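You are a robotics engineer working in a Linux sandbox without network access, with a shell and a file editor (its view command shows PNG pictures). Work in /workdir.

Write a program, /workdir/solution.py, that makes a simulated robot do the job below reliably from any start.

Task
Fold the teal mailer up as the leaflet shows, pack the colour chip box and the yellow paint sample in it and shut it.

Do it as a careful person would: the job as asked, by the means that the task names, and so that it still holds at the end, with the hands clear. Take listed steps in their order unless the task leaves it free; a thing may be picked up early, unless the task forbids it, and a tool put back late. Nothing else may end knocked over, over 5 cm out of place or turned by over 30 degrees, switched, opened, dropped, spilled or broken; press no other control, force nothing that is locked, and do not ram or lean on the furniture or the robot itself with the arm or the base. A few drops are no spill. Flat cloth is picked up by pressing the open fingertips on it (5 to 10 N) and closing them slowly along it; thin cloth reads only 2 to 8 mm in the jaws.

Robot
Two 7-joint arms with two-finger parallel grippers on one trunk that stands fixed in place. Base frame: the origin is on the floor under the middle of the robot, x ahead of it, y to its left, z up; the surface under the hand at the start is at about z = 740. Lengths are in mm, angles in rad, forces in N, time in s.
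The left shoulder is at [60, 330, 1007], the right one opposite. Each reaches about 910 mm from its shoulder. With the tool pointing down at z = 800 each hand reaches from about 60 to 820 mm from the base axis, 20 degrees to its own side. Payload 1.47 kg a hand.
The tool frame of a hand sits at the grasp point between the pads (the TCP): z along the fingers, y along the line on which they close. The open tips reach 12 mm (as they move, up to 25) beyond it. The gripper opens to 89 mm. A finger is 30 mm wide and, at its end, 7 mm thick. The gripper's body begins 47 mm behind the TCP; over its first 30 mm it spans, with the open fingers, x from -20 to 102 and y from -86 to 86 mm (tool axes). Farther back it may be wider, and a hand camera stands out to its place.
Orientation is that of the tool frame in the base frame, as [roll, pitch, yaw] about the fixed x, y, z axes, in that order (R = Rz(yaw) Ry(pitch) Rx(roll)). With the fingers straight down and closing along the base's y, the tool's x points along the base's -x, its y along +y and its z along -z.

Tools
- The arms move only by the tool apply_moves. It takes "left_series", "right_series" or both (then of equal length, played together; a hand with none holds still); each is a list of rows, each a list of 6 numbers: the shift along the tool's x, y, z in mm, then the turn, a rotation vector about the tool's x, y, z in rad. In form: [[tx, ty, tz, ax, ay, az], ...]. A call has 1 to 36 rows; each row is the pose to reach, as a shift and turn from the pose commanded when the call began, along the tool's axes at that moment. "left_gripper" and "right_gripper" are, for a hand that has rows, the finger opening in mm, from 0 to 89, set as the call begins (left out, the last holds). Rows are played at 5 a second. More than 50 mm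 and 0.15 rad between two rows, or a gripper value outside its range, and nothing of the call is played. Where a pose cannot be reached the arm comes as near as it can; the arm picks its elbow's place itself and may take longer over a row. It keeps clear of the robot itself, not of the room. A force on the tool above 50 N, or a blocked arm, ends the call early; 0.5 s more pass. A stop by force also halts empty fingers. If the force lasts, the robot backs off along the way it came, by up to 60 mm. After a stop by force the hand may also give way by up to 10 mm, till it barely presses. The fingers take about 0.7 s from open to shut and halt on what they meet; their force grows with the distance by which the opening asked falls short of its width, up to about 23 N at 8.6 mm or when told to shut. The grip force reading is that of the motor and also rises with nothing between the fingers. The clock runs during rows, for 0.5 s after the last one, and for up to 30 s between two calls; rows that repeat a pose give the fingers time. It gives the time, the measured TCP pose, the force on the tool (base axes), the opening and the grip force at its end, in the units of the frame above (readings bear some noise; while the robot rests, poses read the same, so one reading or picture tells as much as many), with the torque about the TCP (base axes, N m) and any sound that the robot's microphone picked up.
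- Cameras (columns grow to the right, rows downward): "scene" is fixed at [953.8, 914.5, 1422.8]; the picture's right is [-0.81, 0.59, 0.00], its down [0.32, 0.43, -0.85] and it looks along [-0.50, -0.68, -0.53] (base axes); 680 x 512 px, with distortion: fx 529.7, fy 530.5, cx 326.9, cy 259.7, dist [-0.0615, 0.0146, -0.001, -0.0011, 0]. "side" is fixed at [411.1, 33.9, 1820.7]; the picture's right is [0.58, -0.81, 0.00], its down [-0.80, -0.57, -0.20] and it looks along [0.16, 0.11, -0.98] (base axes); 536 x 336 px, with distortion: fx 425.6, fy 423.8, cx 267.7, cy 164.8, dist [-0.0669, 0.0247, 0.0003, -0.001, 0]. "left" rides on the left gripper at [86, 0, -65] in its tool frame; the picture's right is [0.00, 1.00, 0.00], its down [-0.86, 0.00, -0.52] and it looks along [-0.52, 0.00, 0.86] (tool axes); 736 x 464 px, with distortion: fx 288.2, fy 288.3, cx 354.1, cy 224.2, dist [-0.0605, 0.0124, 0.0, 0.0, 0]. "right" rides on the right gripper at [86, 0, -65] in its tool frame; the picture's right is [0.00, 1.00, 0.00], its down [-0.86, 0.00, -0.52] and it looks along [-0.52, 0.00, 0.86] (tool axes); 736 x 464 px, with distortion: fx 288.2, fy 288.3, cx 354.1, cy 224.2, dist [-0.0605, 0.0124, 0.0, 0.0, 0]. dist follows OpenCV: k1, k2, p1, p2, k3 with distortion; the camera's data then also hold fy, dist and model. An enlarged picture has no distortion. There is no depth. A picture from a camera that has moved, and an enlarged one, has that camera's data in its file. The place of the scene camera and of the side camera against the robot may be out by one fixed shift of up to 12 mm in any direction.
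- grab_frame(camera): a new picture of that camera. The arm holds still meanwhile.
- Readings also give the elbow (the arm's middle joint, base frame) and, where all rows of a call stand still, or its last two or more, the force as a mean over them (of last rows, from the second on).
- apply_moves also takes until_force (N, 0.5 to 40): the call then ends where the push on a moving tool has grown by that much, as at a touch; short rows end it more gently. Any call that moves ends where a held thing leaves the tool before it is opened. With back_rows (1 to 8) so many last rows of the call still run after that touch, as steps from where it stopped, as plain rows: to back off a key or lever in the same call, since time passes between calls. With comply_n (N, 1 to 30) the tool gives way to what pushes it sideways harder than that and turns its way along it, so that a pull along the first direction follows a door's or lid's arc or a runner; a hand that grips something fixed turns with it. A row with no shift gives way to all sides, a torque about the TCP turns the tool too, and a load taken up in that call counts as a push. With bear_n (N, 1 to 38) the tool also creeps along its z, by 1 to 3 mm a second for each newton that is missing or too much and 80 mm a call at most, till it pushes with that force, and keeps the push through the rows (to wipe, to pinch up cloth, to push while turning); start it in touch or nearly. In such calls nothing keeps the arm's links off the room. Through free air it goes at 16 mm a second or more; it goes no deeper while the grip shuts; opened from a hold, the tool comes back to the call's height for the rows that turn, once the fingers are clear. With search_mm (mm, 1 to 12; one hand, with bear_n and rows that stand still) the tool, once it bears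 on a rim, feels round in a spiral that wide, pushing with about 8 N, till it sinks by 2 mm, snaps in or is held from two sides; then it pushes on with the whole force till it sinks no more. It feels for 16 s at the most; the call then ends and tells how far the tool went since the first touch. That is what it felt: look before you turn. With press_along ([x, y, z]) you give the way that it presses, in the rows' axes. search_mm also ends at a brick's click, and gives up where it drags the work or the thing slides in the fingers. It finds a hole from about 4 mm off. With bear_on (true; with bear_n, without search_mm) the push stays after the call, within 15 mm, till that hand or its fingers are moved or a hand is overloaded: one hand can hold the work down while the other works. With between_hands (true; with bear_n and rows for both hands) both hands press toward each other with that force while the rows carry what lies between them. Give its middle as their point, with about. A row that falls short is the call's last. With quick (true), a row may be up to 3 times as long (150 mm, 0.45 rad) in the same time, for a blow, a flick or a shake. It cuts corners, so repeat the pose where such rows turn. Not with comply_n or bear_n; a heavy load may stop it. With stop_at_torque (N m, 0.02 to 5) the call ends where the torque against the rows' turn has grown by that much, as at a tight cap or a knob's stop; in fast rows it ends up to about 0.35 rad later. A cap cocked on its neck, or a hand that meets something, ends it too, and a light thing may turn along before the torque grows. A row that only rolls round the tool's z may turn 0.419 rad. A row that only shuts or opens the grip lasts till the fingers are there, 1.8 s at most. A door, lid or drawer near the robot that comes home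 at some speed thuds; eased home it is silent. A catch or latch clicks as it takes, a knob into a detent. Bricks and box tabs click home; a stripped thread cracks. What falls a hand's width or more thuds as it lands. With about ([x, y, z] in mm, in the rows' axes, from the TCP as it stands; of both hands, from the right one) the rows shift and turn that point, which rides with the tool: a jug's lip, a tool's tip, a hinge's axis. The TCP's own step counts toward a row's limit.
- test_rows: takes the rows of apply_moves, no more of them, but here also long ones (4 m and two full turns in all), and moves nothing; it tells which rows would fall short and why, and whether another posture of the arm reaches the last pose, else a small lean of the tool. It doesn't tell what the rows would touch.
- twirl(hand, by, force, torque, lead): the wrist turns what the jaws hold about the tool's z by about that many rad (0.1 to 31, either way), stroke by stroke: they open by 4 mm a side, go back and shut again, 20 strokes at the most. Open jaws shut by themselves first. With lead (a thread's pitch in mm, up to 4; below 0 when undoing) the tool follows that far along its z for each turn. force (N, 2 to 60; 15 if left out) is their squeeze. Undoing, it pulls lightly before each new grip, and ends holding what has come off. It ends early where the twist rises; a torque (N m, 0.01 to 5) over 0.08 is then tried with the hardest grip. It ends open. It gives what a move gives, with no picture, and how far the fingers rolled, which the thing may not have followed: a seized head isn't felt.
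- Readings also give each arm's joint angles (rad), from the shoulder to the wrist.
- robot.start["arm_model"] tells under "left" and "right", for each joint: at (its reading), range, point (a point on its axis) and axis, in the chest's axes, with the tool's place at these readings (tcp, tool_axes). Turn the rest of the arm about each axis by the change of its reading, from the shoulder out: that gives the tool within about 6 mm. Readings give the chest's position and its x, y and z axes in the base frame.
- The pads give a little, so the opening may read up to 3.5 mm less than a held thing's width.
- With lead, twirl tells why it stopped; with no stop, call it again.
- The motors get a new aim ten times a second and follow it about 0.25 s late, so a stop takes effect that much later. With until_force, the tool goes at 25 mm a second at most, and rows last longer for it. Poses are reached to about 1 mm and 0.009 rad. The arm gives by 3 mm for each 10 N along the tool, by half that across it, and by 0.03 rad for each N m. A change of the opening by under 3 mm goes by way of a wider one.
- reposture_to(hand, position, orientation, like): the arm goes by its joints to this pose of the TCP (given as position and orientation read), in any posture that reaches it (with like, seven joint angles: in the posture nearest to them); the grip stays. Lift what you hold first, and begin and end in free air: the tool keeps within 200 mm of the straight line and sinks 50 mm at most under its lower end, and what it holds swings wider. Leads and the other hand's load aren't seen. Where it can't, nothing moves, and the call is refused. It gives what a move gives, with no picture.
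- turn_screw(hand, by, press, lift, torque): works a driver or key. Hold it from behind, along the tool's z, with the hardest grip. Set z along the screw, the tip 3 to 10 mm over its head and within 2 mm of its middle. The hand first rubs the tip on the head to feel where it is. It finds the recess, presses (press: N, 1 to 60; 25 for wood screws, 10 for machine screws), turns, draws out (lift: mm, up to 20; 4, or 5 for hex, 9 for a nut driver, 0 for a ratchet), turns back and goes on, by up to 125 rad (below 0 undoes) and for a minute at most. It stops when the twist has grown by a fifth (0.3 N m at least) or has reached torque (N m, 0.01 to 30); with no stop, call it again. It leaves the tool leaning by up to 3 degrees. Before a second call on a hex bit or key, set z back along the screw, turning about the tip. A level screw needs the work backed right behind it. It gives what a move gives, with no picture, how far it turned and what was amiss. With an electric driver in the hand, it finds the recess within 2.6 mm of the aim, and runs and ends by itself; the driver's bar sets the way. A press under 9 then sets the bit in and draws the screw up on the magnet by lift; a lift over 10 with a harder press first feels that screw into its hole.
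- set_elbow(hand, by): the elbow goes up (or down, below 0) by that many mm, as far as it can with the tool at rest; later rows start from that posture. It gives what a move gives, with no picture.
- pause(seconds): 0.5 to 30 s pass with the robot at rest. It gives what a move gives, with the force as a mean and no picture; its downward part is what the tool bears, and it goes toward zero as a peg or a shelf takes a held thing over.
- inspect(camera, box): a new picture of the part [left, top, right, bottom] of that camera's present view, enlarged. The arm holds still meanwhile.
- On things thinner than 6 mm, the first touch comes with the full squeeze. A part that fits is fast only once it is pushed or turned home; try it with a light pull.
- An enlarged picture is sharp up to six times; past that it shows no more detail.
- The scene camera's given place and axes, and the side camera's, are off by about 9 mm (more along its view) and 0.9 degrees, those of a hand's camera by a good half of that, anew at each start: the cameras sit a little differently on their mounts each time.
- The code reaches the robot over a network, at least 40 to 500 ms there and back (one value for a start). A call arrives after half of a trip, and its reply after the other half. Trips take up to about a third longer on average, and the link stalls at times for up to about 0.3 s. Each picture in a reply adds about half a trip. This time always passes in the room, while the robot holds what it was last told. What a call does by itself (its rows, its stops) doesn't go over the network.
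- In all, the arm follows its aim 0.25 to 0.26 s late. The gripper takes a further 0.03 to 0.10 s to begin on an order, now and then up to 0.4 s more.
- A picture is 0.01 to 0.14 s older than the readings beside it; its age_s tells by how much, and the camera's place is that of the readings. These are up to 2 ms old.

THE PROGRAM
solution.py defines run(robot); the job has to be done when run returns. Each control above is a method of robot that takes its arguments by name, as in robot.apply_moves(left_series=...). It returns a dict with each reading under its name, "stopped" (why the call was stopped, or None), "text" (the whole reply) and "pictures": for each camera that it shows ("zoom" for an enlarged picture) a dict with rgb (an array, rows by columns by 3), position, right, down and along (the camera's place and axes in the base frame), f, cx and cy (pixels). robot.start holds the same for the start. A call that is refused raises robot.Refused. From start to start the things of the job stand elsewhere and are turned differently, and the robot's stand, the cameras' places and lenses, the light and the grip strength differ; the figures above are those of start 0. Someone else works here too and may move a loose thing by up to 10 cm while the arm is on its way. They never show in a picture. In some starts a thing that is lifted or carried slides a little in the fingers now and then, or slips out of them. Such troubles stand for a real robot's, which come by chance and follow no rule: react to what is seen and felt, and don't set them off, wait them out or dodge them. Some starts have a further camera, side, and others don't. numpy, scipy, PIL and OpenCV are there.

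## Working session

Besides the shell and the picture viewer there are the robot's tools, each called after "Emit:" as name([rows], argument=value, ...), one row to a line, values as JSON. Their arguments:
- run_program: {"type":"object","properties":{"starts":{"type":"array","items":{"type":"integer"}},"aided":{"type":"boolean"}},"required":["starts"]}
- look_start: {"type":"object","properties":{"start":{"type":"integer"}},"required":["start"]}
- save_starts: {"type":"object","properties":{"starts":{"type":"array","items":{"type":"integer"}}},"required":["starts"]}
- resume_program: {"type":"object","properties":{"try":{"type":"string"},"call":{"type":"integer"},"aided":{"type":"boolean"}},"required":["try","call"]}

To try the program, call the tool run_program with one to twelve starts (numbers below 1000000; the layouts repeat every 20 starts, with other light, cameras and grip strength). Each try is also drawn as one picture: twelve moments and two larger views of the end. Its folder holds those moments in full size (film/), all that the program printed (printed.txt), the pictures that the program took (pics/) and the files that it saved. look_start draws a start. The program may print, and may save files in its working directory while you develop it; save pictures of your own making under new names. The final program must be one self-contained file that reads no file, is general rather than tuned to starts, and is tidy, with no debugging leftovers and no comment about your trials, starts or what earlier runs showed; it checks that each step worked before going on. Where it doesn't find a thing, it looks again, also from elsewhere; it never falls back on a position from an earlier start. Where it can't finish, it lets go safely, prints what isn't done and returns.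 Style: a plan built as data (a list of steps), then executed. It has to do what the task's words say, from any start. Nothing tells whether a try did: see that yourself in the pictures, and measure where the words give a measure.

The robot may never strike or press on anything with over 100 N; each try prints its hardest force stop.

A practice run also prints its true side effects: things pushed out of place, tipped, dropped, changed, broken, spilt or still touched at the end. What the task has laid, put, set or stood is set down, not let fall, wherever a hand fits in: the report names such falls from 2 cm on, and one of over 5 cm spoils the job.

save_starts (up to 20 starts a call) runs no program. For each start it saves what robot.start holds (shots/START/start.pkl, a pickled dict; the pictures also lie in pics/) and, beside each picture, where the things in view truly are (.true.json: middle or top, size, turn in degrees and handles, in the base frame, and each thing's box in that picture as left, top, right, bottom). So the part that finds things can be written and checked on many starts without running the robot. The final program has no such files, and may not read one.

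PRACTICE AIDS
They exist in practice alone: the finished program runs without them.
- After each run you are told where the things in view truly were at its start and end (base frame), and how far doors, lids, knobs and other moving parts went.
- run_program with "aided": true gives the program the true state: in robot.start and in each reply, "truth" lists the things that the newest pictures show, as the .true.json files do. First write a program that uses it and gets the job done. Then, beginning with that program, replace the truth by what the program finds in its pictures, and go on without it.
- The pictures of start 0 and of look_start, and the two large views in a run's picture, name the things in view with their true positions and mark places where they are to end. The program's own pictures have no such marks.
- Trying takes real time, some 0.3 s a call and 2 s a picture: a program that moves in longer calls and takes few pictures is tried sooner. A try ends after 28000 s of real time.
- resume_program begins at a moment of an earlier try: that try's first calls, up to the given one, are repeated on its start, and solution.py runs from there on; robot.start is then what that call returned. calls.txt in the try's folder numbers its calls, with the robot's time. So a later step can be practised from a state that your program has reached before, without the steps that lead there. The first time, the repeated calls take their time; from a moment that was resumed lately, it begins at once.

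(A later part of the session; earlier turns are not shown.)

```bash
cd /workdir && sed -n 1,340p dev/f/60_steps.py
```

```text
# ---------------------------------------------------------- finding the things and making room

def look_around(job):
    """Finds the flat blank, calibrates the hand cameras on it and finds the goods."""
    eyes = job.eyes
    views = list(eyes.start_views)
    for side in sorted(SIDES, key=lambda hand: abs(job.arms.at[hand][1, 3] - 40)):
        job.arms.reposture(side, OVERHEAD[side])
    job.arms.move({}, dict.fromkeys(SIDES, 0), dwell=2)
    views += [eyes.look(side) for side in SIDES]
    job.mailer = eyes.find_blank(views)
    job.stand_by(*SIDES)
    views += [eyes.look(side) for side in SIDES]
    job.mailer = eyes.calibrate(views, job.mailer)
    job.spot_goods(views)
    for good in GOODS:
        search_for(job, good)


def search_for(job, good):
    """Looks from other places for a good that has been lost sight of."""
    for x, y in ((480, 330), (480, -300), (620, 250), (620, -220), (500, 40)):
        if job.goods[good] is not None:
            return
        side = LEFT if y > 0 else RIGHT
        job.arms.fly_to(side, pose(axes((0.3, 0, -1), (1, 0, 0)), (x, y, 1010)), 0, height=1000)
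        job.spot_goods([job.eyes.look(side), *job.eyes.fixed_views()])
        job.stand_by(side, height=1000)
    require(job.goods[good] is not None, f"the {good.name} is nowhere to be seen")


def scooping(mailer, side, x, y, z, width=45):
    """The open hand astride the front wall, with the inner edge of its outer pad at (x, y, z)."""
    c, s = cos_sin(6)
    return mailer @ tool_pose((x, y, z), (0, s, -c), (-side, 0, 0), width, (0, -side * width / 2))


def scoop_choice(mailer):
    """How far a hand must stretch to lift the front wall, which hand it is and where it lifts."""
    front = -mailer[:2, 1]
    sides = SIDES if front[0] > 0.8 else [LEFT if front[1] > 0 else RIGHT]
    return min((stretch(side, scooping(mailer, side, x, -114, 0)), side, x) for side in sides for x in (-28, 28))


def push_needed(mailer):
    """How far the blank has to be pushed by its front edge until that edge is within reach."""
    for distance in range(0, 200, 20):
        if scoop_choice(shifted(mailer, distance * mailer[:3, 1]))[0] <= REACH - 15 * (distance > 0):
            return distance
    raise Trouble("the front wall is out of reach")


def route_to_workplace(mailer):
    """Poses through which the blank slides, turning where its circle is clear of the leaflet."""
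    yaws = np.linspace(yaw_of(mailer), yaw_of(mailer) + wrapped(90 - yaw_of(mailer)), 30)
    turning = [shifted(lying(*TURNING_PLACE, yaw), -turned((0, 0, 1), yaw)[:3, :3] @ MIDDLE) for yaw in yaws]
    return [mailer] + turning + [WORKPLACE]


def at_workplace(job):
    return np.less(gap(job.mailer, WORKPLACE), (25, 0.2)).all()


def in_the_way(job, point):
    """Whether a good that lies here would be met by the sliding blank or by the working hands."""
    x, y, _ = transform(inverse(WORKPLACE), point)
    if (abs(x) < 300 and abs(y) < 170) or (abs(x) < 375 and abs(y + 8) < 65):
        return True
    if at_workplace(job) and job.angles["front wall"] > 45:
        return False
    pushed = shifted(job.mailer, push_needed(job.mailer) * job.mailer[:3, 1])
    route = in_rows({0: [job.mailer] + route_to_workplace(pushed)}, 25, 0.2)[0]
    fingers = transform(job.mailer, (0, -130, 0))
    return (np.linalg.norm((point - fingers)[:2]) < 115
            or min(distance_from_blank(transform(inverse(p), point)) for p in route) < 52)


def goods_in_the_way(job):
    return [good for good, place in job.goods.items() if place is None or in_the_way(job, place[:3, 3])]


def nearer_hand(place):
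    return LEFT if place[1, 3] > WORKPLACE[1, 3] else RIGHT


def gripping(side, good, place, pitch):
    """The pose that takes a good across its width, the hand leaning toward its camera by pitch."""
    outward = place[:3, 3] - SHOULDER[side]
    camera = place[:3, 0] * np.sign(place[:3, 0] @ outward)
    c, s = cos_sin(pitch)
    along = c * vec(*DOWN) - s * camera
    # For a far good the hand leans back toward the shoulder instead.
    excess = max(0, np.linalg.norm(outward[:2]) - REACH + 10)
    along[:2] += unit(outward[:2]) * min(excess / WRIST, 0.4)
    return tool_pose(raised(place, good.grip_z)[:3, 3], along, camera, good.width)


def pick_up(job, good, pitch):
    """Takes a good, looking at it anew on the way down; returns the hand that holds it."""
    arms, side = job.arms, nearer_hand(job.goods[good])
    for height in (100, 45, 45, 45):
        believed = job.goods[good]
        arms.fly_to(side, raised(gripping(side, good, believed, pitch), height), good.width + 28, 790 + height)
        job.goods[good] = job.eyes.find_good(good, [job.eyes.look(side)], believed)
        require(job.goods[good] is not None, f"the {good.name} is not where it was")
        if height < 100 and np.linalg.norm((job.goods[good] - believed)[:2, 3]) < 12:
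            break
    grasp = gripping(side, good, job.goods[good], pitch)
    job.goods[good] = None
    arms.go(side, raised(grasp, good.height + 4))
    require(not arms.touch(side, grasp, 6), f"a finger came down on the {good.name}")
    arms.take(side, good.name, good.width)
    return side


def set_down(job, side, good, goal, spare):
    """Lowers a good until it stands, opens the fingers by the spare width and draws them out."""
    arms = job.arms
    arms.go(side, raised(goal, 8), step=15, until_force=12)
    require(arms.touch(side, raised(goal, -6), 2), f"there is nothing under the {good.name}")
    require(arms.at[side][2, 3] < goal[2, 3] + 9, f"the {good.name} does not go all the way down")
    arms.let_go(side, good.width + spare)
    arms.go(side, raised(goal, 40))


def park(job, good, taken):
    """Moves a good to the nearest place beside the work that is not taken."""
    side = nearer_hand(job.goods[good])
    others = [p[:3, 3] for other, p in job.goods.items() if other is not good and p is not None]
    start = job.goods[good][:3, 3]
    spots = [vec(x, 40 + side * y, TABLE_Z) for x in range(520, 671, 25) for y in range(320, 411, 15)]
    spots.sort(key=lambda spot: np.linalg.norm(spot - start) + abs(spot[0] - 560) / 2)
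    margins = vec(15, 0, 0), vec(-15, 0, 0), vec(0, -side * 15, 0)
    spot = next((spot for spot in spots if all(np.linalg.norm(spot - other) > 110 for other in others)
                 and not any(taken(spot + margin) for margin in margins)), None)
    require(spot is not None, f"there is no room for the {good.name}")
    side = pick_up(job, good, 0)
    place = lying(spot[0], spot[1], 0)
    goal = gripping(side, good, place, 0)
    passes_close = any(np.linalg.norm(other - p) < 100 for other in others
                       for p in np.linspace(job.arms.tip(side), spot, 10))
    lift = 30 if passes_close else 14
    job.arms.fly_to(side, raised(goal, lift), height=goal[2, 3] + lift)
    set_down(job, side, good, goal, 25)
    job.goods[good] = place
    job.stand_by(side, height=860)


def make_room(job):
    for good in GOODS:
        search_for(job, good)
    for good in goods_in_the_way(job):
        park(job, good, partial(in_the_way, job))


def push_nearer(job):
    """Pushes the blank toward the robot with both fingertips on its front edge."""
    arms, width = job.arms, 80
    c, s = cos_sin(24)

    def pushing(y, z):
        return job.tool((0, y, z), (0, -s, -c), (0, -1, 0), width, (-PAD, 0))

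    side = min(SIDES, key=lambda hand: stretch(hand, pushing(-118, 0)))
    distance = push_needed(job.mailer)
    arms.fly_to(side, pushing(-118, 12), width, height=880)
    require(arms.touch(side, pushing(-118, -4)), "there is no table beside the front edge")
    z = job.local(arms.tip(side, (-PAD, 0)))[2] - 1.2
    arms.go(side, pushing(-118, z), pushing(distance - 109, z), step=8)
    job.mailer = shifted(job.mailer, distance * job.mailer[:3, 1])
    arms.go(side, pushing(-116, z), pushing(-116, 60))
    job.stand_by(side, height=880)


# ---------------------------------------------------------------------- the front and back wall

def scoop_front_wall(job, side, x):
    """Presses the rubber pad on the card's edge and takes the edge along, which leaves the wall ajar."""
    arms, at = job.arms, partial(scooping, job.mailer, side, x)
    arms.go(side, at(-115, 7))
    require(arms.touch(side, at(-115, -5)), "there is no table beside the front edge")
    table = job.local(arms.tip(side, (0, -side * 22.5)))[2]
    require(table < 4, "the finger came down on something beside the front edge")
    # An arm that pushes toward its own shoulder gives way upward, so it aims that much lower.
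    lower = 1.3 + 2.4 * max(0, -job.mailer[:2, 1] @ unit(to_wrist(side, at(-115, 0))))

    def on_arc(angle, squeeze):
        c, s = cos_sin(angle)
        radius = FRONT_WALL - squeeze * (1 - 0.4 * s)
        return at(-WALL_Y - radius * c, table + radius * s - lower * c)

    # The pad has to push three times as hard as the crease resists, and the arm gives unevenly.
    squeeze = 6
    arms.go(side, on_arc(0, 0))
    stages = (0, 0, 0, 5, 5, 14, 26, 42, 60)
    for first, last in zip(stages, stages[1:]):
        arms.go(side, *(on_arc(angle, squeeze) for angle in np.linspace(first, last, 2 + (last - first) // 3)), dwell=2)
        c, s = cos_sin(last)
        push = job.mailer[:3, :3] @ (0, -c, s) @ arms.force(side)
        require(push > 2.5 or last == 0, "the pad slipped off the front edge")
        squeeze += np.clip(0.6 * (12 - push), -4, 4)
    arms.go(side, *(on_arc(angle, 4) for angle in (54, 46, 38, 32)), on_arc(28, 0), on_arc(28, -10), at(-114, 22))


def raise_front_wall(job, side, x):
    """One hand holds the floor down; the other gets a pad under the front wall and pinches it."""
    arms, at = job.arms, partial(scooping, job.mailer, side, x)
    lean = job.mailer[:2, :2].T @ (0, -side)
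    lean = unit((lean[0], max(lean[1], 0.55)))
    holding = job.tool((x, 34, BOARD), (*-lean, -1), (*-lean, 1), offset=(-PAD, 0))
    ajar = job.angles["front wall"]
    y = -WALL_Y - FRONT_WALL * cos_sin(ajar)[0] - 6
    arms.fly({-side: raised(holding, 110), side: at(y, 100)}, {-side: 0, side: 45}, height=865)
    arms.fly({-side: raised(holding, 12), side: at(y, 70)})
    arms.hold_down(-side, holding, 30)
    job.confirm(side)
    if ajar < 18:
        scoop_front_wall(job, side, x)
    arms.go(side, at(y, 10))

    def under(angle, lower, width=45):
        c, s = cos_sin(angle)
        return at(-WALL_Y - 56 * c, 56 * s - lower, width)

    arms.go(side, *(under(angle, 14) for angle in np.linspace(np.clip(ajar - 15, 25, 57), 57, 5)))
    arms.go(side, *(under(angle, lower, 20) for angle, lower in
                    ((57, 14), (57, 14), (66, 16), (75, 19), (84, 22), (90, 25))), grip=20)
    arms.take(side, "front wall", BOARD, pinching_front_wall(job, side, x, 90))
    arms.go(-side, backed(raised(arms.aim[-side], 15), 110))
    job.stand_by(-side, height=880)


def pinching_front_wall(job, side, x, angle):
    c, s = cos_sin(angle)
    return job.tool((x, -WALL_Y - 31 * c, BOARD / 2 + 31 * s), (0, c, -s), (-side, 0, 0))


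def carry_mailer(job, side, route):
    """Slides the mailer over the table by the wall that the hand pinches."""
    grasp = inverse(job.mailer) @ job.arms.aim[side]
    for first in range(0, len(route), 8):
        job.arms.go(side, *(p @ grasp for p in route[first:first + 8]), step=20, turn=0.11)
        job.mailer = route[first:first + 8][-1]
        job.arms.raise_elbow(side)


def fold_front_wall(job):
    """Raises the front wall, slides the blank to the workplace by it and creases it to stand."""
    arms = job.arms
    _, side, x = scoop_choice(job.mailer)
    raise_front_wall(job, side, x)
    carry_mailer(job, side, [WORKPLACE] if at_workplace(job) else route_to_workplace(job.mailer))
    job.angles["front wall"] = 90
    job.confirm(-side)
    pinching = partial(pinching_front_wall, job, side, x)
    for angles in np.linspace(94, 142, 12).reshape(3, 4):
        arms.go(side, *map(pinching, angles))
        arms.raise_elbow(side)
    for depth in (6, 12, 16, 19):
        arms.go(side, raised(pinching(142), -depth), step=3, dwell=2)
        if arms.force(side)[2] > 21:
            break
    arms.go(side, *map(pinching, np.linspace(142, 88, 9)), dwell=1)
    job.angles["front wall"] = 83
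    arms.let_go(side, 30)
    arms.go(side, raised(arms.aim[side], 60))
    job.stand_by(side, height=900)


def fold_back_wall(job):
    """Lifts the lid by its overhanging end, lays it over and presses the back wall's crease."""
    arms, side = job.arms, LEFT

    def behind(angle, along, lean, clearance=1.5, width=60):
        """The outer finger on the outside of the wall and lid, which stand at the angle."""
        c, s = cos_sin(angle)
        c_lean, s_lean = cos_sin(lean)
        tip = (side * 25, WALL_Y + along * c + clearance * s, BOARD / 2 + along * s - clearance * c)
        return job.tool(tip, (0, -s_lean, -c_lean), (-side, 0, 0), width, (0, side * width / 2))

    holding = job.tool((-side * 172, 0, BOARD), (side * 0.25, 0, -1), (-side, 0, 0), 60, (PAD, 0))
    arms.fly_to(-side, raised(holding, 12), 60, height=880)
    arms.hold_down(-side, holding, 28)
    job.confirm(side)
    first = np.clip(job.angles["back wall"] - 20, 0, 60)
    arms.fly_to(side, behind(first, 232, 30, -58), 60, height=900 + 2.5 * first)
    arms.go(side, behind(first, 232, 30, 21), behind(first, 196, 30, 21), step=15)
    arms.go(side, *(behind(angle, 196 - min(angle, 60) / 6, np.interp(angle, (0, 90, 135), (30, 22, 45)))
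                    for angle in np.linspace(first, 135, 24)))
    arms.go(side, behind(135, 165, 52), behind(135, 135, 55, 6), step=15)
    arms.go(side, behind(135, 125, 50, 8, 0), grip=0, dwell=2)
    root = behind(138, 50, 40, 7, 0)
    arms.go(side, behind(136, 70, 45, 8, 0), root, step=15)
    for depth in (12, 20, 26, 29):
        arms.go(side, shifted(root, job.mailer[:3, :3] @ (0, -0.3 * depth, -depth)), step=3, dwell=2)
        if arms.force(side)[2] > 29:
            break
    job.angles["back wall"] = 87
    arms.go(side, root, behind(125, 70, 50, 9, 0), behind(110, 90, 55, 9, 0), behind(90, 110, 55, 12, 0),
            behind(70, 130, 45, 30, 0), step=20)
    arms.go(side, behind(70, 150, 15, 45, 0), job.sidelong(side, 230, 130, 200, 10))
    arms.go(-side, raised(arms.aim[-side], 10), raised(arms.aim[-side], 80))
    job.stand_by(*SIDES, height=880)


# ------------------------------------------------------------------------ the ears and side walls

def pinching_corner(job, side, angle):
    """The hand takes the front wall near its own end, leaning out of the other hand's way."""
    c, s = cos_sin(angle)
    c_lean, s_lean = cos_sin(25)
    up_the_wall = vec(0, -c, s)
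    tip = vec(side * 38, -WALL_Y, BOARD / 2) + 30 * up_the_wall
    return job.tool(tip, -(c_lean * up_the_wall + vec(side * s_lean, 0, 0)), (side, 0, 0))


def hold_front_wall(job, side):
    arms = job.arms
    pinching = pinching_corner(job, side, np.clip(job.angles["front wall"], 80, 90))
    arms.fly_to(side, backed(pinching, 60), 40, height=880)
    require(not arms.go(side, pinching, until_force=6), "a finger came down on the front wall")
    arms.take(side, "front wall", BOARD)
    arms.go(side, pinching_corner(job, side, 90))
    job.angles["front wall"] = 90
    if np.greater(gap(job.mailer, WORKPLACE), (12, 0.07)).any():
        carry_mailer(job, side, [WORKPLACE])
    job.confirm(-side)


def release_front_wall(job, side):
    job.arms.let_go(side, 30)
    job.arms.go(side, backed(pinching_corner(job, side, 90), 70))


def sweep_flap(job, side, end, hinge, z, lean, over):
    """With shut fingers, folds an upright flap round its hinge to the over angle and lets it go.

    The flap is at the back (end +1) or at the front (end -1), and points outward along X.
```

```bash
cd /workdir && sed -n 340,661p dev/f/60_steps.py
```

```text
    The flap is at the back (end +1) or at the front (end -1), and points outward along X.
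    """
    def at(dx, dy, dz=0):
        return job.sidelong(side, hinge[0] + BOARD + dx, end * (hinge[1] + dy + PAD), z + dz, lean)

    def folded_to(angle):
        c, s = cos_sin(angle)
        return at(36 * c, -36 * s - 31.5)

    round_the_hinge = ((36, 2), (35, -10), (29, -25), (17, -38), (8, -52), (1, -60), (-8, -63))
    # Creasing the back wall leaves its ears bent backward.
    behind = 40 if end > 0 else 24
    job.arms.go(side, at(75, behind, 25), at(36, behind), step=30)
    job.arms.go(side, *(at(*p) for p in round_the_hinge), *map(folded_to, np.linspace(120, over, 6)),
                step=12, dwell=1)
    job.arms.go(side, *map(folded_to, np.linspace(over, 105, 5)), at(45, -63), at(75, -63, 25), step=20)


def slide_to_workplace(job):
    hold_front_wall(job, LEFT)
    release_front_wall(job, LEFT)
    job.stand_by(LEFT, height=880)


def fold_ears(job, side):
    hold_front_wall(job, -side)
    if job.angles["back wall"] < 83:
        square_back_wall(job, side)
    sweep_flap(job, side, 1, (79.7, 54), 20, 55, 165)
    sweep_flap(job, side, -1, (79.7, 51.5), 20, 55, 165)
    job.arms.go(side, *(job.sidelong(side, x, 0, z, 55) for x, z in ((120, 22), (68, 22), (120, 22), (165, 60))),
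                step=15)
    job.angles.update({named("front ear", side): 86, named("back ear", side): 86, "front wall": 84, "back wall": 75})
    release_front_wall(job, -side)
    job.stand_by(*SIDES, height=880)


def square_back_wall(job, side):
    """Pushes the back wall upright by the lid's wing; it stays there best if let go slowly."""
    def at(x, y):
        return job.sidelong(side, x, y, 95, 55)

    job.arms.go(side, at(165, 0), at(165, 105), at(102, 105), step=35)
    job.arms.go(side, at(102, 50), step=12)
    job.arms.go(side, at(102, 82), step=4)
    job.arms.go(side, at(102, 92), at(165, 92), at(165, 0), step=35)
    job.angles["back wall"] = 85


def forming(job, side, x, z, lean, width=54, finger=1):
    """The open hand, with the edge of its inner (+1) or outer (-1) pad at (x, z)."""
    return job.sidelong(side, x, -8, z, lean, width, (0, finger * side * width / 2))


def folding_over(job, side, angle):
    """The outer finger backs the outer wall while the inner one folds the rest over its top."""
    c, s = cos_sin(angle)
    share = angle / 90
    radius = 45 - 7 * share
    return forming(job, side, 86 - 10 * share - radius * s, 60 + 1.5 * share + radius * c, 45 - 20 * share)


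def astride(job, side, x, z):
    """A finger on each face of the side wall, slanted so far that the palm can reach its top."""
    c, s = cos_sin(35)
    return job.tool((side * x, 28, z), (0, s, -c), (0, -1, 0))


def raise_flat_side_wall(job, side):
    """The holding hand tips the mailer, so that the other gets a finger under the flap."""
    arms, at = job.arms, partial(forming, job, side)
    holding = arms.aim[-side]

    def tilted(angle):
        return job.moved(holding, turned((0, -side, 0), angle, vec(-side * (SIDE_X + 1.5), 0, 0)))

    arms.go(side, at(235, 110, 55), at(235, 75, 55), grip=54)
    arms.go(-side, *map(tilted, np.linspace(2, 20, 6)))
    arms.go(side, at(215, 58, 55), at(172, 58, 55), step=20)
    arms.go(-side, *map(tilted, np.linspace(18, 0, 8)))
    arms.go(side, *(at(*(SIDE_X, BOARD / 2) + 102 * vec(*cos_sin(angle)), np.interp(angle, (55, 90), (55, 45)))
                    for angle in range(37, 87, 7)))
    job.angles[named("outer wall", side)] = 84
    job.confirm(side)
    arms.go(side, *(folding_over(job, side, angle) for angle in range(10, 61, 10)))


def raise_creased_side_wall(job, side):
    """A side wall that has sprung open again stands half upright and is taken from outside."""
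    way = [forming(job, side, *(SIDE_X, BOARD / 2) + 52 * vec(*cos_sin(angle)), np.interp(angle, (50, 82), (55, 32)),
                   finger=-1) for angle in np.linspace(job.angles[named("outer wall", side)] - 14, 82, 8)]
    job.arms.go(side, backed(way[0], 70), way[0], grip=54, step=25)
    job.arms.go(side, *way)


def close_side_wall(job, side):
    """Closes the fingers round the wall, so that its inner part comes to stand over the slot."""
    arms, at = job.arms, partial(forming, job, side)
    arms.go(side, *(folding_over(job, side, angle) for angle in (70, 80, 90)))
    for angle, lean in ((105, 20), (120, 15), (132, 10), (143, 6)):
        c, s = cos_sin(angle)
        x, z = 76 - 38 * s + 1.5 * c, 60 + 38 * c + 1.5 * s
        width = (89 - x) / cos_sin(lean)[0]
        arms.go(side, at(x, z, lean, width), grip=width, dwell=1)
    arms.go(side, at(54, 20, 3, 34), grip=34, step=5)
    arms.go(side, astride(job, side, 72, 28))
    for x, width in ((75, 24), (78, 16), (79.5, 7)):
        arms.go(side, astride(job, side, x, 28), grip=width, dwell=2)
    arms.feel(side, "rolled wall", 3 * BOARD)


def seat_side_wall(job, side):
    """Slides the fingers down the wall until the palm presses its tab into the slot."""
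    arms, clicks = job.arms, job.arms.clicks
    for z in (18, 14, 11, 8, 6, 4):
        arms.go(side, astride(job, side, 79.5, z), step=2, dwell=2)
        if arms.force(side)[2] > (16 if arms.clicks > clicks else 27):
            break
    arms.go(side, astride(job, side, 79.5, 17), grip=16, dwell=1)
    arms.go(side, astride(job, side, 79.5, 35), job.sidelong(side, 79.5, -8, 75, 0),
            job.sidelong(side, 150, -20, 130, 20), grip=30)


def roll_side_wall(job, side):
    """Raises a side wall and rolls it over the ears until its tab clicks into the slot."""
    hold_front_wall(job, -side)
    # The ear of a leaning back wall stands too high for the side wall to close over it.
    if not job.is_rolled(-side):
        square_back_wall(job, side)
    if job.angles[named("outer wall", side)] < 30:
        raise_flat_side_wall(job, side)
    else:
        raise_creased_side_wall(job, side)
    close_side_wall(job, side)
    seat_side_wall(job, side)
    job.angles.update({named(part, side): 90 for part in (*EARS, *SIDE_WALL)})
    job.angles.update({"front wall": 89, "back wall": 86})
    release_front_wall(job, -side)
    job.stand_by(*SIDES, height=880)


# -------------------------------------------------------------------------------------- packing

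PACKING_PITCH = 10      # keeps the hand off the upright lid


def reaching_in(job, width, x, z, y=4):
    c, s = cos_sin(PACKING_PITCH)
    return job.tool((x, y, z), (0, s, -c), (0, -1, 0), width)


def pack(job, good):
    arms = job.arms
    search_for(job, good)
    if job.is_packed(good):
        return
    side = nearer_hand(job.goods[good])
    if stretch(side, gripping(side, good, job.goods[good], PACKING_PITCH)) > REACH - 15:
        park(job, good, lambda spot: False)
    side = pick_up(job, good, PACKING_PITCH)
    inside = partial(reaching_in, job, good.width)
    low, high = good.grip_z + BOARD, good.grip_z + 72
    beside = inside(side * 190, good.grip_z + 14, y=-10)
    arms.fly_to(side, beside, height=beside[2, 3])
    arms.go(side, inside(side * 170, high, y=-10), inside(good.set_x, high, y=-10), inside(good.set_x, high))
    arms.feel(side, good.name, good.width)
    job.confirm(-side)
    set_down(job, side, good, inside(good.set_x, low), 7)
    arms.go(side, inside(0, 85, y=-5), inside(side * 150, 130, y=-15))
    job.stand_by(side)


def push_sample_aside(job):
    """Pushes the sample to the left end of the box, which leaves room for the fingers beside it."""
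    arms, inside = job.arms, partial(reaching_in, job, 0)
    start = max(job.local(job.goods[SAMPLE][:3, 3])[0] - SAMPLE.width / 2 - 22, -48)
    arms.go(LEFT, inside(150, 130, -15), inside(start, 85, -5), inside(start, 30))
    require(not arms.touch(LEFT, inside(start, 9), 4), f"the fingers came down on the {SAMPLE.name}")
    arms.go(LEFT, inside(16, 9), inside(10, 9), step=10)
    arms.go(LEFT, inside(0, 85, -5), inside(150, 130, -15))
    job.goods[SAMPLE] = job.mailer @ lying(43, 4, 90)
    job.stand_by(LEFT)


# -------------------------------------------------------------------------------------- the lid

LID_HINGE = vec(54.5, 60)       # its Y and Z once the side walls hold the back wall


def pinching_tuck(job, side, lid, tuck, down=0):
    """The hand takes the tuck flap from above; lid and tuck are the angles of their creases."""
    c_lean, s_lean = cos_sin(22)
    up_the_wall, up_the_lid, up_the_flap = (vec(0, *cos_sin(86 + a)) for a in (0, lid, lid + tuck))
    crease = vec(side * 15, WALL_Y, BOARD / 2) + HEIGHT * up_the_wall + (LID - down) * up_the_lid
    along = -(c_lean * up_the_flap + vec(side * s_lean, 0, 0))
    return job.tool(crease + 14 * up_the_flap, along, (side, 0, 0))


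def hold_tuck(job, side):
    arms = job.arms
    pinching = pinching_tuck(job, side, job.angles["back wall"] + job.angles["lid"] - 86, job.angles["tuck flap"])
    arms.fly_to(side, backed(pinching, 70), 60, height=1000)
    arms.go(side, pinching, step=20)
    arms.take(side, "tuck flap", BOARD)
    arms.go(side, pinching_tuck(job, side, 4, 0, down=2))
    job.angles.update({"back wall": 87, "lid": 3, "tuck flap": 0})


def fold_wing(job, side):
    hold_tuck(job, -side)
    job.confirm(side)
    sweep_flap(job, side, 1, (71.7, 55.6), 112, 62, 167)
    job.angles[named("wing", side)] = 93
    job.arms.let_go(-side, 40)
    job.arms.go(-side, backed(pinching_tuck(job, -side, 4, 0), 70))
    job.stand_by(side)
    job.stand_by(-side, height=1000)


def hold_rim(job, side):
    """Presses the shut fingers on the front wall's rim."""
    arms = job.arms
    arms.go(side, job.sidelong(side, 160, -54, 110, 55), *(job.sidelong(side, 56, -54, z, 55) for z in (80, 72)))
    require(arms.touch(side, job.sidelong(side, 56, -54, 55, 55), 3), "the front wall is not under the hand")
    arms.go(side, raised(arms.aim[side], -4), step=2, dwell=1)
    job.confirm(-side)


def release_rim(job, side):
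    job.arms.go(side, raised(job.arms.aim[side], 10), job.sidelong(side, 150, -54, 100, 55))


def fold_tuck(job):
    """Creases the tuck flap only a little past square, since its spring is to hold the lid shut."""
    arms, side = job.arms, LEFT
    hold_rim(job, -side)
    hold_tuck(job, side)
    arms.go(side, *(pinching_tuck(job, side, 4 - 42 * u, 105 * u) for u in np.linspace(0, 1, 12)), dwell=1)
    arms.go(side, *(pinching_tuck(job, side, 38 * (u * u - 1), 105 - 53 * u) for u in np.linspace(0, 1, 7)),
            dwell=1)
    job.angles.update({"lid": -11, "tuck flap": 55})
    arms.let_go(side, 22)
    arms.go(side, backed(pinching_tuck(job, side, 0, 52), 50))
    release_rim(job, -side)
    job.stand_by(-side)
    job.stand_by(side, height=1000)


def lid_opening(job):
    return 180 - job.angles["back wall"] - job.angles["lid"]


def on_lid(opening, along):
    """Y and Z of a point on the outside of the lid, which stands open by an angle."""
    c, s = cos_sin(opening)
    return LID_HINGE + along * vec(-c, s) + BOARD / 2 * vec(s, c)


def on_tuck(opening, tuck, along):
    c, s = cos_sin(opening)
    c_flap, s_flap = cos_sin(opening - tuck)
    return LID_HINGE + LID * vec(-c, s) + along * vec(-c_flap, s_flap) + BOARD / 2 * vec(s_flap, c_flap)


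def reopen_lid(job):
    """Lifts a half shut lid by its tuck flap and bends it back until it stands up by itself."""
    arms, side = job.arms, LEFT

    def under_tuck(opening, x=50, clearance=0):
        c, s = cos_sin(opening - job.angles["tuck flap"])
        y, z = on_tuck(opening, job.angles["tuck flap"], 24) - (BOARD + 7 + clearance) * vec(s, c)
        return job.tool((side * x, y, z), (-side, 0, -0.3), (0, -c, s))

    first = lid_opening(job)
    hold_rim(job, -side)
    arms.fly_to(side, under_tuck(first, 125, 10), 0)
    arms.go(side, under_tuck(first, 50, 10), *map(under_tuck, np.linspace(first, 125, 15)), step=15, dwell=1)
    arms.go(side, *map(under_tuck, np.linspace(125, 82, 6)), under_tuck(82, 50, 12), under_tuck(82, 125, 12), step=20)
    job.angles.update({"back wall": 87, "lid": 5})
    release_rim(job, -side)
    job.stand_by(*SIDES)


def shut_lid(job):
    """One finger pushes the lid down while the other bends the tuck flap in behind the front wall."""
    arms, side, width = job.arms, LEFT, 48

    def pushing(point, lean, opened=width):
        c, s = cos_sin(lean)
        return job.tool((0, *point), (0, -s, -c), (side, 0, 0), opened, (0, -side * opened / 2))

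    def bending(opening, tuck):
        front = on_tuck(opening, tuck, 34)
        back = min((on_lid(opening, along) for along in np.arange(20, 98, 0.25)),
                   key=lambda point: abs(np.linalg.norm(point - front) - width))
        return pushing(back, np.degrees(np.arctan2(front[1] - back[1], back[0] - front[0])))

    def backing(x, y, z):
        return job.tool((-side * x, y, z), (side * 0.83, -0.39, -0.4), (-side * 0.47, -1, 0), 0, (PAD, -side * 5))

    first = np.clip(lid_opening(job) + 14, 58, 125)
    hold_rim(job, -side)
    arms.fly_to(side, raised(pushing(on_lid(first, 88), 30, 72), 75), 72, height=1000)
    arms.go(side, *(pushing(on_lid(opening, 88), 30, 72) for opening in np.linspace(first, 58, 11)))
    arms.go(side, pushing(on_lid(56, 82), 28), grip=width, dwell=1)
    arms.go(side, bending(54, 56), bending(48, 62), step=6)
    # From here on the mailer is pushed backward, so the other hand stands behind it.
    release_rim(job, -side)
    arms.go(-side, job.sidelong(-side, 170, 60, 100, 55), backing(120, 90, 70))
    arms.go(-side, backing(30, 80, 50), backing(0, 70, 42), backing(0, 54, 42), step=20)
    arms.go(side, bending(42, 75), bending(38, 92), step=4, dwell=1)
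    for tuck in (116, 123):
        arms.go(side, bending(36, 105), bending(36, tuck), step=4, dwell=1)
        arms.go(side, bending(30, tuck - 2), bending(24, 107), step=3, dwell=2)
        if arms.force(side)[2] < 6.5:
            break
    for opening, lean in ((18, -16), (12, -9), (6, -2), (0, 6), (-7, 12)):
        arms.go(side, pushing(on_lid(opening, 53), lean), step=4, turn=0.05, dwell=1)
    job.angles.update({"back wall": 90, "lid": 87, "tuck flap": 88})
    arms.move({side: [raised(arms.aim[side], 60)], -side: [backing(50, 90, 75)]}, step=15)
    arms.go(-side, job.sidelong(-side, 170, 60, 110, 55))
    job.stand_by(*SIDES, height=880)
```

```bash
cd /workdir && cat dev/f/40_eyes.py; cat dev/l.sh dev/sum.sh dev/eq.py dev/x.sh dev/build.sh
```

```text
# --------------------------------------------------------------------------------------- seeing

LEAST = {"teal": 0.075, "yellow": 0.16, "blue": 0.065}      # score of a pixel of that colour
MOVES = ("x", "y", "yaw")

Sighting = namedtuple("Sighting", "place misfit pixel_size")


def colour_scores(rgb):
    """How teal, yellow and blue each pixel is, whatever its brightness."""
    r, g, b = np.float32(rgb).transpose(2, 0, 1)
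    total = r + g + b + 15
    return {"teal": (np.minimum(g, b) - r) / total, "yellow": (np.minimum(r, g) - b - abs(r - g) / 2) / total,
            "blue": (b - np.maximum(r, g)) / total}, total


def coverage(rgb, core):
    """The share of each pixel that belongs to a region, judged by the colours on both sides of its edge."""
    def mean_nearby(weight):
        weight = np.float32(weight)[..., None]
        return cv2.GaussianBlur(rgb * weight, (0, 0), 1.5) / (cv2.GaussianBlur(weight, (0, 0), 1.5)[..., None] + 1e-9)

    away = cv2.distanceTransform(np.uint8(~core), cv2.DIST_L2, 5)
    inner, outer = mean_nearby(core), mean_nearby(np.minimum(away, 3) ** 3)
    share = ((rgb - outer) * (inner - outer)).sum(axis=-1) / (((inner - outer) ** 2).sum(axis=-1) + 1)
    return np.float32(np.where(core, np.maximum(share, 0.6), np.clip(share, 0, 1) * (away < 2.5)))


def sampled(image, pixels):
    """The image's values at pixels given as columns and rows; 0 outside it."""
    return map_coordinates(image, (pixels[..., 1], pixels[..., 0]), order=1)


class Slab:
    """A panel as a solid: points round its rim, their outward directions and its bounding planes."""

    def __init__(self, outline, spacing=5):
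        corners = np.array(outline, float)
        self.rim = np.vstack([np.linspace(a, b, int(np.linalg.norm(b - a) / spacing) + 1, endpoint=False)
                              for a, b in zip(corners, np.roll(corners, -1, axis=0))])
        self.outward = outward_steps(self.rim)
        self.cut = np.array([distance_from_blank(p + 1.5 * unit(n)) > 0.3 for p, n in zip(self.rim, self.outward)])
        solid = [(x, y, z) for x, y in corners for z in (0, BOARD)]
        self.planes = np.unique(ConvexHull(solid).equations.round(4), axis=0)

    def face(self, eye):
        """The rim of the face that is turned to the eye, which is given in the panel's frame."""
        return np.c_[self.rim, np.full(len(self.rim), BOARD * (eye[2] > BOARD / 2))]

    def hides(self, eye, points):
        slope = self.planes[:, :3] @ (points - eye).T + 1e-9
        share = -(self.planes @ (*eye, 1))[:, None] / slope
        return np.where(slope < 0, share, 0).max(axis=0) < np.where(slope > 0, share, 0.994).min(axis=0, initial=0.994)

    def shows_edge(self, eye):
        """At which points of the rim the eye sees the brown cut edge beside the face."""
        sight = eye - self.face(eye)
        facing = (sight[:, :2] * self.outward).sum(axis=1) / np.linalg.norm(self.outward, axis=1)
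        return self.cut & (facing > 0.4 * np.linalg.norm(sight, axis=1))


def outward_steps(ring):
    """At each point of a ring, the outward normal, as long as the point's share of the ring."""
    tangent = (np.roll(ring, -1, axis=0) - np.roll(ring, 1, axis=0)) / 2
    return tangent[:, ::-1] * (1, -1) * np.sign(cv2.contourArea(np.float32(ring), True))


SLABS = {name: Slab(panel.outline) for name, panel in PANELS.items()}


class View:
    """A picture, its camera and what is teal in it."""

    def __init__(self, camera, picture, corrections):
        self.camera, self.corrections = camera, corrections
        self.given = pose(np.transpose([picture[axis] for axis in ("right", "down", "along")]), picture["position"])
        self.focal, self.centre = vec(picture["f"], picture.get("fy", picture["f"])), vec(picture["cx"], picture["cy"])
        self.distortion = np.array(picture.get("dist", np.zeros(5)), float)
        self.scores, brightness = colour_scores(picture["rgb"])
        # From -1 to 1; a black pixel tells nothing, as it may be a finger in front of the card.
        teal = np.clip(self.scores["teal"] / LEAST["teal"] - 1, -1, 1)
        self.evidence = np.where(teal < 0, teal * np.clip(brightness / 60 - 1.2, 0, 1), teal)
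        fine = np.uint8(cv2.resize(coverage(picture["rgb"], teal > 0), None, fx=2, fy=2) > 0.5)
        outside, inside = (cv2.distanceTransform(mask, cv2.DIST_L2, 5) for mask in (1 - fine, fine))
        self.distance = cv2.resize(outside - inside + fine - 0.5, None, fx=0.5, fy=0.5) / 2

    def pose(self):
        error = self.corrections[self.camera]
        return self.given @ pose(cv2.Rodrigues(np.radians(error[3:]))[0], error[:3])

    def project(self, points):
        local = transform(inverse(self.pose()), points)
        flat = np.clip(local[..., :2] / np.maximum(local[..., 2:], 1), -3, 3)
        k1, k2, p1, p2, k3 = self.distortion
        square = (flat ** 2).sum(axis=-1, keepdims=True)
        tangential = 2 * flat * (flat @ (p2, p1))[..., None] + square * (p2, p1)
        return (flat * (1 + square * (k1 + square * (k2 + square * k3))) + tangential) * self.focal + self.centre

    def on_level(self, pixels, z):
        """The points at height z that some pixels show."""
        flat = cv2.undistortPoints(((pixels - self.centre) / self.focal)[:, None], np.eye(3), self.distortion)
        camera = self.pose()
        rays = np.c_[flat[:, 0], np.ones(len(flat))] @ camera[:3, :3].T
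        return camera[:3, 3] + rays * (z - camera[2, 3]) / np.minimum(rays[:, 2:], -0.01)

    def sightings(self, good):
        """Where patches of a good's colour would lie on the table, and how far each is from its size."""
        mask = cv2.morphologyEx(np.uint8(self.scores[good.colour] > LEAST[good.colour]), cv2.MORPH_CLOSE, np.ones((3, 3)))
        for contour in cv2.findContours(mask, cv2.RETR_EXTERNAL, cv2.CHAIN_APPROX_SIMPLE)[0]:
            if cv2.contourArea(contour) < 40:
                continue
            outline = self.on_level(cv2.convexHull(contour)[:, 0], TABLE_Z + good.height / 2)
            corners = cv2.boxPoints(cv2.minAreaRect(np.float32(outline[:, :2])))
            across, along = sorted(corners[1::2] - corners[0], key=np.linalg.norm)
            place = lying(*corners.mean(axis=0), heading(along))
            sight = (place[:3, 3] - self.pose()[:3, 3]) @ place[:3, :3]
            expected = vec(good.length, good.width) + 0.6 * good.height * np.abs(sight[:2] / sight[2])
            misfit = np.abs(np.log((np.linalg.norm((along, across), axis=1) + 1) / expected)).sum()
            yield Sighting(place, misfit, sight @ sight / -sight[2] / self.focal[0])

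    def shows(self, pixels, margin=3):
        return ((pixels > margin) & (pixels < np.flip(self.evidence.shape) - margin - 1)).all(axis=-1)

    def eye_in(self, poses):
        eye = self.pose()[:3, 3]
        return {name: (eye - p[:3, 3]) @ p[:3, :3] for name, p in poses.items()}

    def rims(self, poses):
        """For each panel, points round the face that it turns to the camera."""
        return [transform(poses[name], SLABS[name].face(eye)) for name, eye in self.eye_in(poses).items()]

    def draw(self, poses):
        """The silhouette, the rims' pixels with their outward steps, and which of them end the teal."""
        eyes, rims = self.eye_in(poses), self.rims(poses)
        points = np.vstack(rims)
        pixels = self.project(points)
        rings = np.split(pixels, np.cumsum([len(rim) for rim in rims[:-1]]))
        silhouette = np.zeros(self.evidence.shape, np.uint8)
        for ring in rings:
            cv2.fillPoly(silhouette, [np.int32(np.round(ring * 16))], 1, shift=4)
        outward = np.vstack([outward_steps(ring) for ring in rings])
        beyond = pixels + 3 * outward / (np.linalg.norm(outward, axis=1, keepdims=True) + 1e-6)
        ends = (sampled(silhouette, beyond.round()) == 0) | np.concatenate(
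            [SLABS[name].shows_edge(eye) for name, eye in eyes.items()])
        ends &= self.shows(pixels) & np.concatenate(
            [[abs(eye[2] - BOARD / 2) > 15] * len(SLABS[name].rim) for name, eye in eyes.items()])
        for name, eye in eyes.items():
            ends[ends] = ~SLABS[name].hides(eye, transform(inverse(poses[name]), points[ends]))
        return silhouette, pixels, outward, ends

    def agreement(self, poses):
        """How well the panels cover what is teal and their rims lie on its edges, in pixels."""
        silhouette, pixels, outward, ends = self.draw(poses)
        length = np.linalg.norm(outward[ends], axis=1)
        normal = outward[ends] / (length[:, None] + 1e-6)
        inside, outside = (sampled(self.evidence, pixels[ends] + step * normal) for step in (-2, 1.5))
        return self.evidence[silhouette > 0].sum() + 2 * (inside - outside - 0.3) @ length

    def misses(self, poses, chosen):
        """By how many pixels the chosen points of the rims lie outside what is teal."""
        pixels = self.project(np.vstack(self.rims(poses))[chosen])
        return sampled(self.distance, pixels)


class Shape(namedtuple("Shape", "mailer angles")):
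    """The mailer's pose and the angles of its creases."""

    def changed(self, by):
        angles = {name: angle + by.get(name, 0) for name, angle in self.angles.items()}
        return Shape(self.mailer @ lying(*(by.get(name, 0) for name in MOVES), z=0), angles)

    def poses(self):
        return {name: self.mailer @ p for name, p in panel_poses(self.angles).items()}


def scan(views, shape, name, changes):
    """Makes that one of the changes to a crease or to the pose which agrees best with the views."""
    def merit(change):
        poses = shape.changed({name: change}).poses()
        return sum(view.agreement(poses) for view in views) - abs(change)

    return shape.changed({name: max((0, *changes), key=merit)})


def refine(views, shape, creases, cameras=(), tolerances=(4, 1.5, 0.8)):
    """Fits the outline to the teal edges by the pose, some creases and some cameras' errors.

    Returns the shape and the share of its outline that lies on such edges.
    """
    names = [*MOVES, *creases]
    corrections = views[0].corrections
    spread = np.r_[[50] * 3, [4] * len(creases), ([2] * 3 + [0.25] * 3) * len(cameras)]

    def poses_at(values):
        corrections.update(zip(cameras, values[len(names):].reshape(-1, 6)))
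        return shape.changed(dict(zip(names, values))).poses()

    def misses(values):
        poses = poses_at(values)
        return np.concatenate([view.misses(poses, points) for view, points in zip(views, chosen)])

    fitted = np.zeros(len(spread))
    for tolerance in tolerances:
        poses = poses_at(fitted)
        chosen = [view.draw(poses)[3] for view in views]
        for _ in range(4):
            miss = misses(fitted)
            slope = np.transpose([(misses(fitted + step) - miss) / step.sum() for step in np.eye(len(fitted)) * 0.2])
            weighted = slope.T / (1 + (miss / tolerance) ** 2) ** 2
            fitted -= np.linalg.solve(weighted @ slope + np.diag(spread ** -2.0), weighted @ miss + fitted / spread ** 2)
    miss = misses(fitted)
    return shape.changed(dict(zip(names, fitted))), (np.abs(miss) < 1.5).sum() / (len(miss) + 50)


class Eyes:
    """Takes pictures and finds the mailer and the goods in them."""

    def __init__(self, arms, pictures):
        self.arms = arms
        self.corrections = defaultdict(lambda: np.zeros(6))     # each camera's shift and turn on its mount
        self.calibrated = False
        self.start_views = [View(camera, picture, self.corrections) for camera, picture in pictures.items()]

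    def grab(self, camera):
        return View(camera, self.arms.call("grab_frame", camera=camera)["pictures"][camera], self.corrections)

    def look(self, side):
        return self.grab(HAND[side])

    def fixed_views(self):
        return [self.grab(view.camera) for view in self.start_views if view.camera not in HAND.values()]

    @staticmethod
    def find_blank(views, cell=6):
        """Slides and turns the flat blank over a map of what is teal on the table."""
        xs, ys = np.arange(100, 1050, cell), np.arange(-600, 700, cell)
        table = np.stack(np.broadcast_arrays(xs[None], ys[:, None], TABLE_Z + BOARD), axis=-1)
        teal = sum(np.clip(sampled(view.evidence, view.project(table)), -0.5, 1) for view in views)
        half, best = 280 // cell, (-np.inf, None)
        for yaw in range(0, 360, 4):
            stencil = np.zeros((2 * half + 1,) * 2, np.float32)
            for panel in PANELS.values():
                corners = np.array(panel.outline) @ lying(0, 0, yaw)[:2, :2].T / cell + half
                cv2.fillPoly(stencil, [np.int32(corners.round())], 1)
            _, merit, _, (column, row) = cv2.minMaxLoc(cv2.filter2D(teal, -1, stencil, borderType=cv2.BORDER_CONSTANT))
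            best = max(best, (merit, lying(xs[column], ys[row], yaw)), key=lambda match: match[0])
        return best[1]

    def calibrate(self, views, mailer):
        """Finds the flat blank's exact pose together with the errors of the cameras."""
        shape, share = refine(views, Shape(mailer, dict.fromkeys(PANELS, 0.0)), (),
                              sorted({view.camera for view in views}), (20, 10, 5, 2.5, 1.2, 0.8))
        require(share > 0.55, "the flat blank is not to be seen")
        self.calibrated = True
        return shape.mailer

    @staticmethod
    def measure_mailer(views, mailer, angles, creases):
        """Measures the mailer, given how it was and which creases may have changed much."""
        def scanned(shape, names):
            for name in names:
                values = np.arange(-120, 121, 6) if name in MOVES else np.arange(-10, 106, 4) - shape.angles[name]
                shape = scan(views, shape, name, values)
            return shape

        shape, share = refine(views, Shape(mailer, angles), CREASES, tolerances=(8, 4, 1.5))
        shape, share = refine(views, scanned(shape, creases * 2), CREASES)
        if share < 0.5:
            shape = scanned(Shape(mailer, angles), [*MOVES, *creases, "front wall", "back wall", "lid"] * 3)
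            shape, share = refine(views, shape, CREASES, tolerances=(8, 4, 1.5))
            shape, share = refine(views, scanned(shape, CREASES), CREASES)
        require(share > 0.4, "the mailer is not to be seen")
        return shape

    @staticmethod
    def track_mailer(views, mailer, angles):
        """The mailer's pose as fitted from the given one, and the share of its outline that is seen."""
        shape, share = refine(views, Shape(mailer, angles), CREASES, tolerances=(20, 10, 4, 1.5))
        return shape.mailer, share

    @staticmethod
    def find_good(good, views, near):
        """A good's pose, or None. If it is partly hidden, it counts only near the expected place."""
        def plausible(sighting):
            x, y = sighting.place[:2, 3]
            return 300 < x < 900 and abs(y) < 700 and sighting.misfit < (1.3 if gap(sighting.place, near)[0] < 65 else 0.5)

        sightings = [sighting for view in views for sighting in view.sightings(good) if plausible(sighting)]
        return min(sightings, key=lambda s: s.misfit + s.pixel_size / 20).place if sightings else None
#!/bin/bash
# l.sh RUN [from to]  : show log
d=/workdir/runs/$1; [ -d $d ] || d=$(ls -d /workdir/runs/$1* | tail -1)
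if [ -z "$2" ]; then grep -E '^(==|   true|   !|   \?|   m |Try|Giv|Not|The)' $d/log.txt | sed 's/\.0\b//g; s/, /,/g' | cut -c1-210
else awk -v a=$2 -v b=$3 '{ if ($1 ~ /^[0-9]+$/) n=$1; if (n>=a && n<=b) print }' $d/log.txt | sed 's/\.0\b//g; s/, /,/g' | cut -c1-180; fi
#!/bin/bash
# sum.sh RUNNUMBER : repeated steps, troubles, worst elbow, confirm stats
for d in /workdir/runs/$1_*; do
 echo -n "$(basename $d): "
 grep -E "^==" $d/log.txt | sed -E 's/ call.*//; s/== //' | uniq -c | awk '$1>1{printf "[%s] ", $0}' | tr -s ' '
 echo -n " E$(grep -E '^==' $d/log.txt | grep -oE ' E-[0-9]+' | cut -c3- | sort -n | head -1)"
 echo -n " minshare $(grep -E '^   m share' $d/log.txt | awk '{print $3}' | sort -n | head -1) conf $(grep -E '^   \?' $d/log.txt | awk '{print $6}' | sort -n | head -1)"
 echo -n " clicks $(grep -E '^==' $d/log.txt | tail -1 | grep -oE 'clicks [0-9]+' | cut -c8-) unwind $(grep -c unwind $d/log.txt) "
 grep -E "^Trying|^Giving|measure failed|out of reach|thud|crack|leant" $d/log.txt | cut -c1-100 | sort | uniq -c | tr -s ' ' | tr '\n' ';'
 echo
done
import sys,re,glob,collections
# eq.py RUN.. : places with small q6 or far-right elbow
q=collections.defaultdict(list); e=collections.defaultdict(list)
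for d in sorted(sum([glob.glob(f'/workdir/runs/{a}*') for a in sys.argv[1:]],[])):
    lq={}; le={}
    for l in open(d+'/log.txt'):
        m=re.match(r'\s+(\d+) (\S+) .*E(-?\d+)',l)
        if not m: continue
        for h,v in re.findall(r'([LR])\[[^]]*\] F\[[^]]*\] w[\d.-]+ q6=([\d.-]+)',l):
            k=m[2]+' '+h
            if float(v)<0.35: lq[k]=min(lq.get(k,9),float(v))
        if int(m[3])<-415: le[m[2]]=min(le.get(m[2],0),int(m[3]))
    s=d.split('start')[-1]
    for k,v in lq.items(): q[k].append(f'{s}:{v}')
    for k,v in le.items(): e[k].append(f'{s}:{v}')
for k,v in q.items(): print('q6',k,*v)
for k,v in e.items(): print('E',k,*v)
#!/bin/bash
# x.sh STATE.pkl [addons] <<EOF  (body of def exp(job): ...)  -> solution.py for resume_program
cd /workdir; st=$1; shift
python3 - "$st" > /tmp/xhead.py <<'P'
import sys,pickle,base64
print("\nimport base64\nSTATE = pickle.loads(base64.b64decode(%r))" % base64.b64encode(open(sys.argv[1],'rb').read()))
print('''
def go_on(job, goal):
    for step in PLAN[[s.goal.startswith(goal) for s in PLAN].index(True):]:
        if not carry_out(job, step): print("Not done:", step.goal); return
def tr(job, *names):
    job.arms.call('grab_frame', camera='scene'); a = true_angles()
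    print(DEV['ncall'], xy(true_pose()), angs({k: v for k, v in a.items() if not names or k in names}), *[f"{HAND[s][0]}{np.round(job.local(job.arms.tip(s)), 1).tolist()}F{np.round(job.mailer[:3, :3].T @ job.arms.force(s), 1).tolist()}w{job.arms.width(s)}" for s in SIDES])
def _run(robot):
    robot.start.setdefault('pictures', {})
    job = Job(robot); job.mailer = STATE['mailer']; job.angles = STATE['angles']; job.goods = {g: STATE['goods'][g.name] for g in GOODS}
    job.eyes.corrections.update(STATE.get('eyes') or {}); job.eyes.calibrated = True
    job.eyes.start_views = [type('V', (), dict(camera=c))() for c in job.eyes.corrections]
    exp(job)
def exp(job):
    arms = job.arms''')
P
cat /tmp/xhead.py > dev/xx.py; sed 's/^/    /' >> dev/xx.py
dev/build.sh "$@" xx
#!/bin/bash
# usage: build.sh [addon files in dev/]  -> solution.py
cd /workdir
cat dev/f/[1-7]*.py > solution.py
for a in "$@"; do cat dev/$a.py >> solution.py; done
python3 -m py_compile solution.py && wc -l solution.py
```

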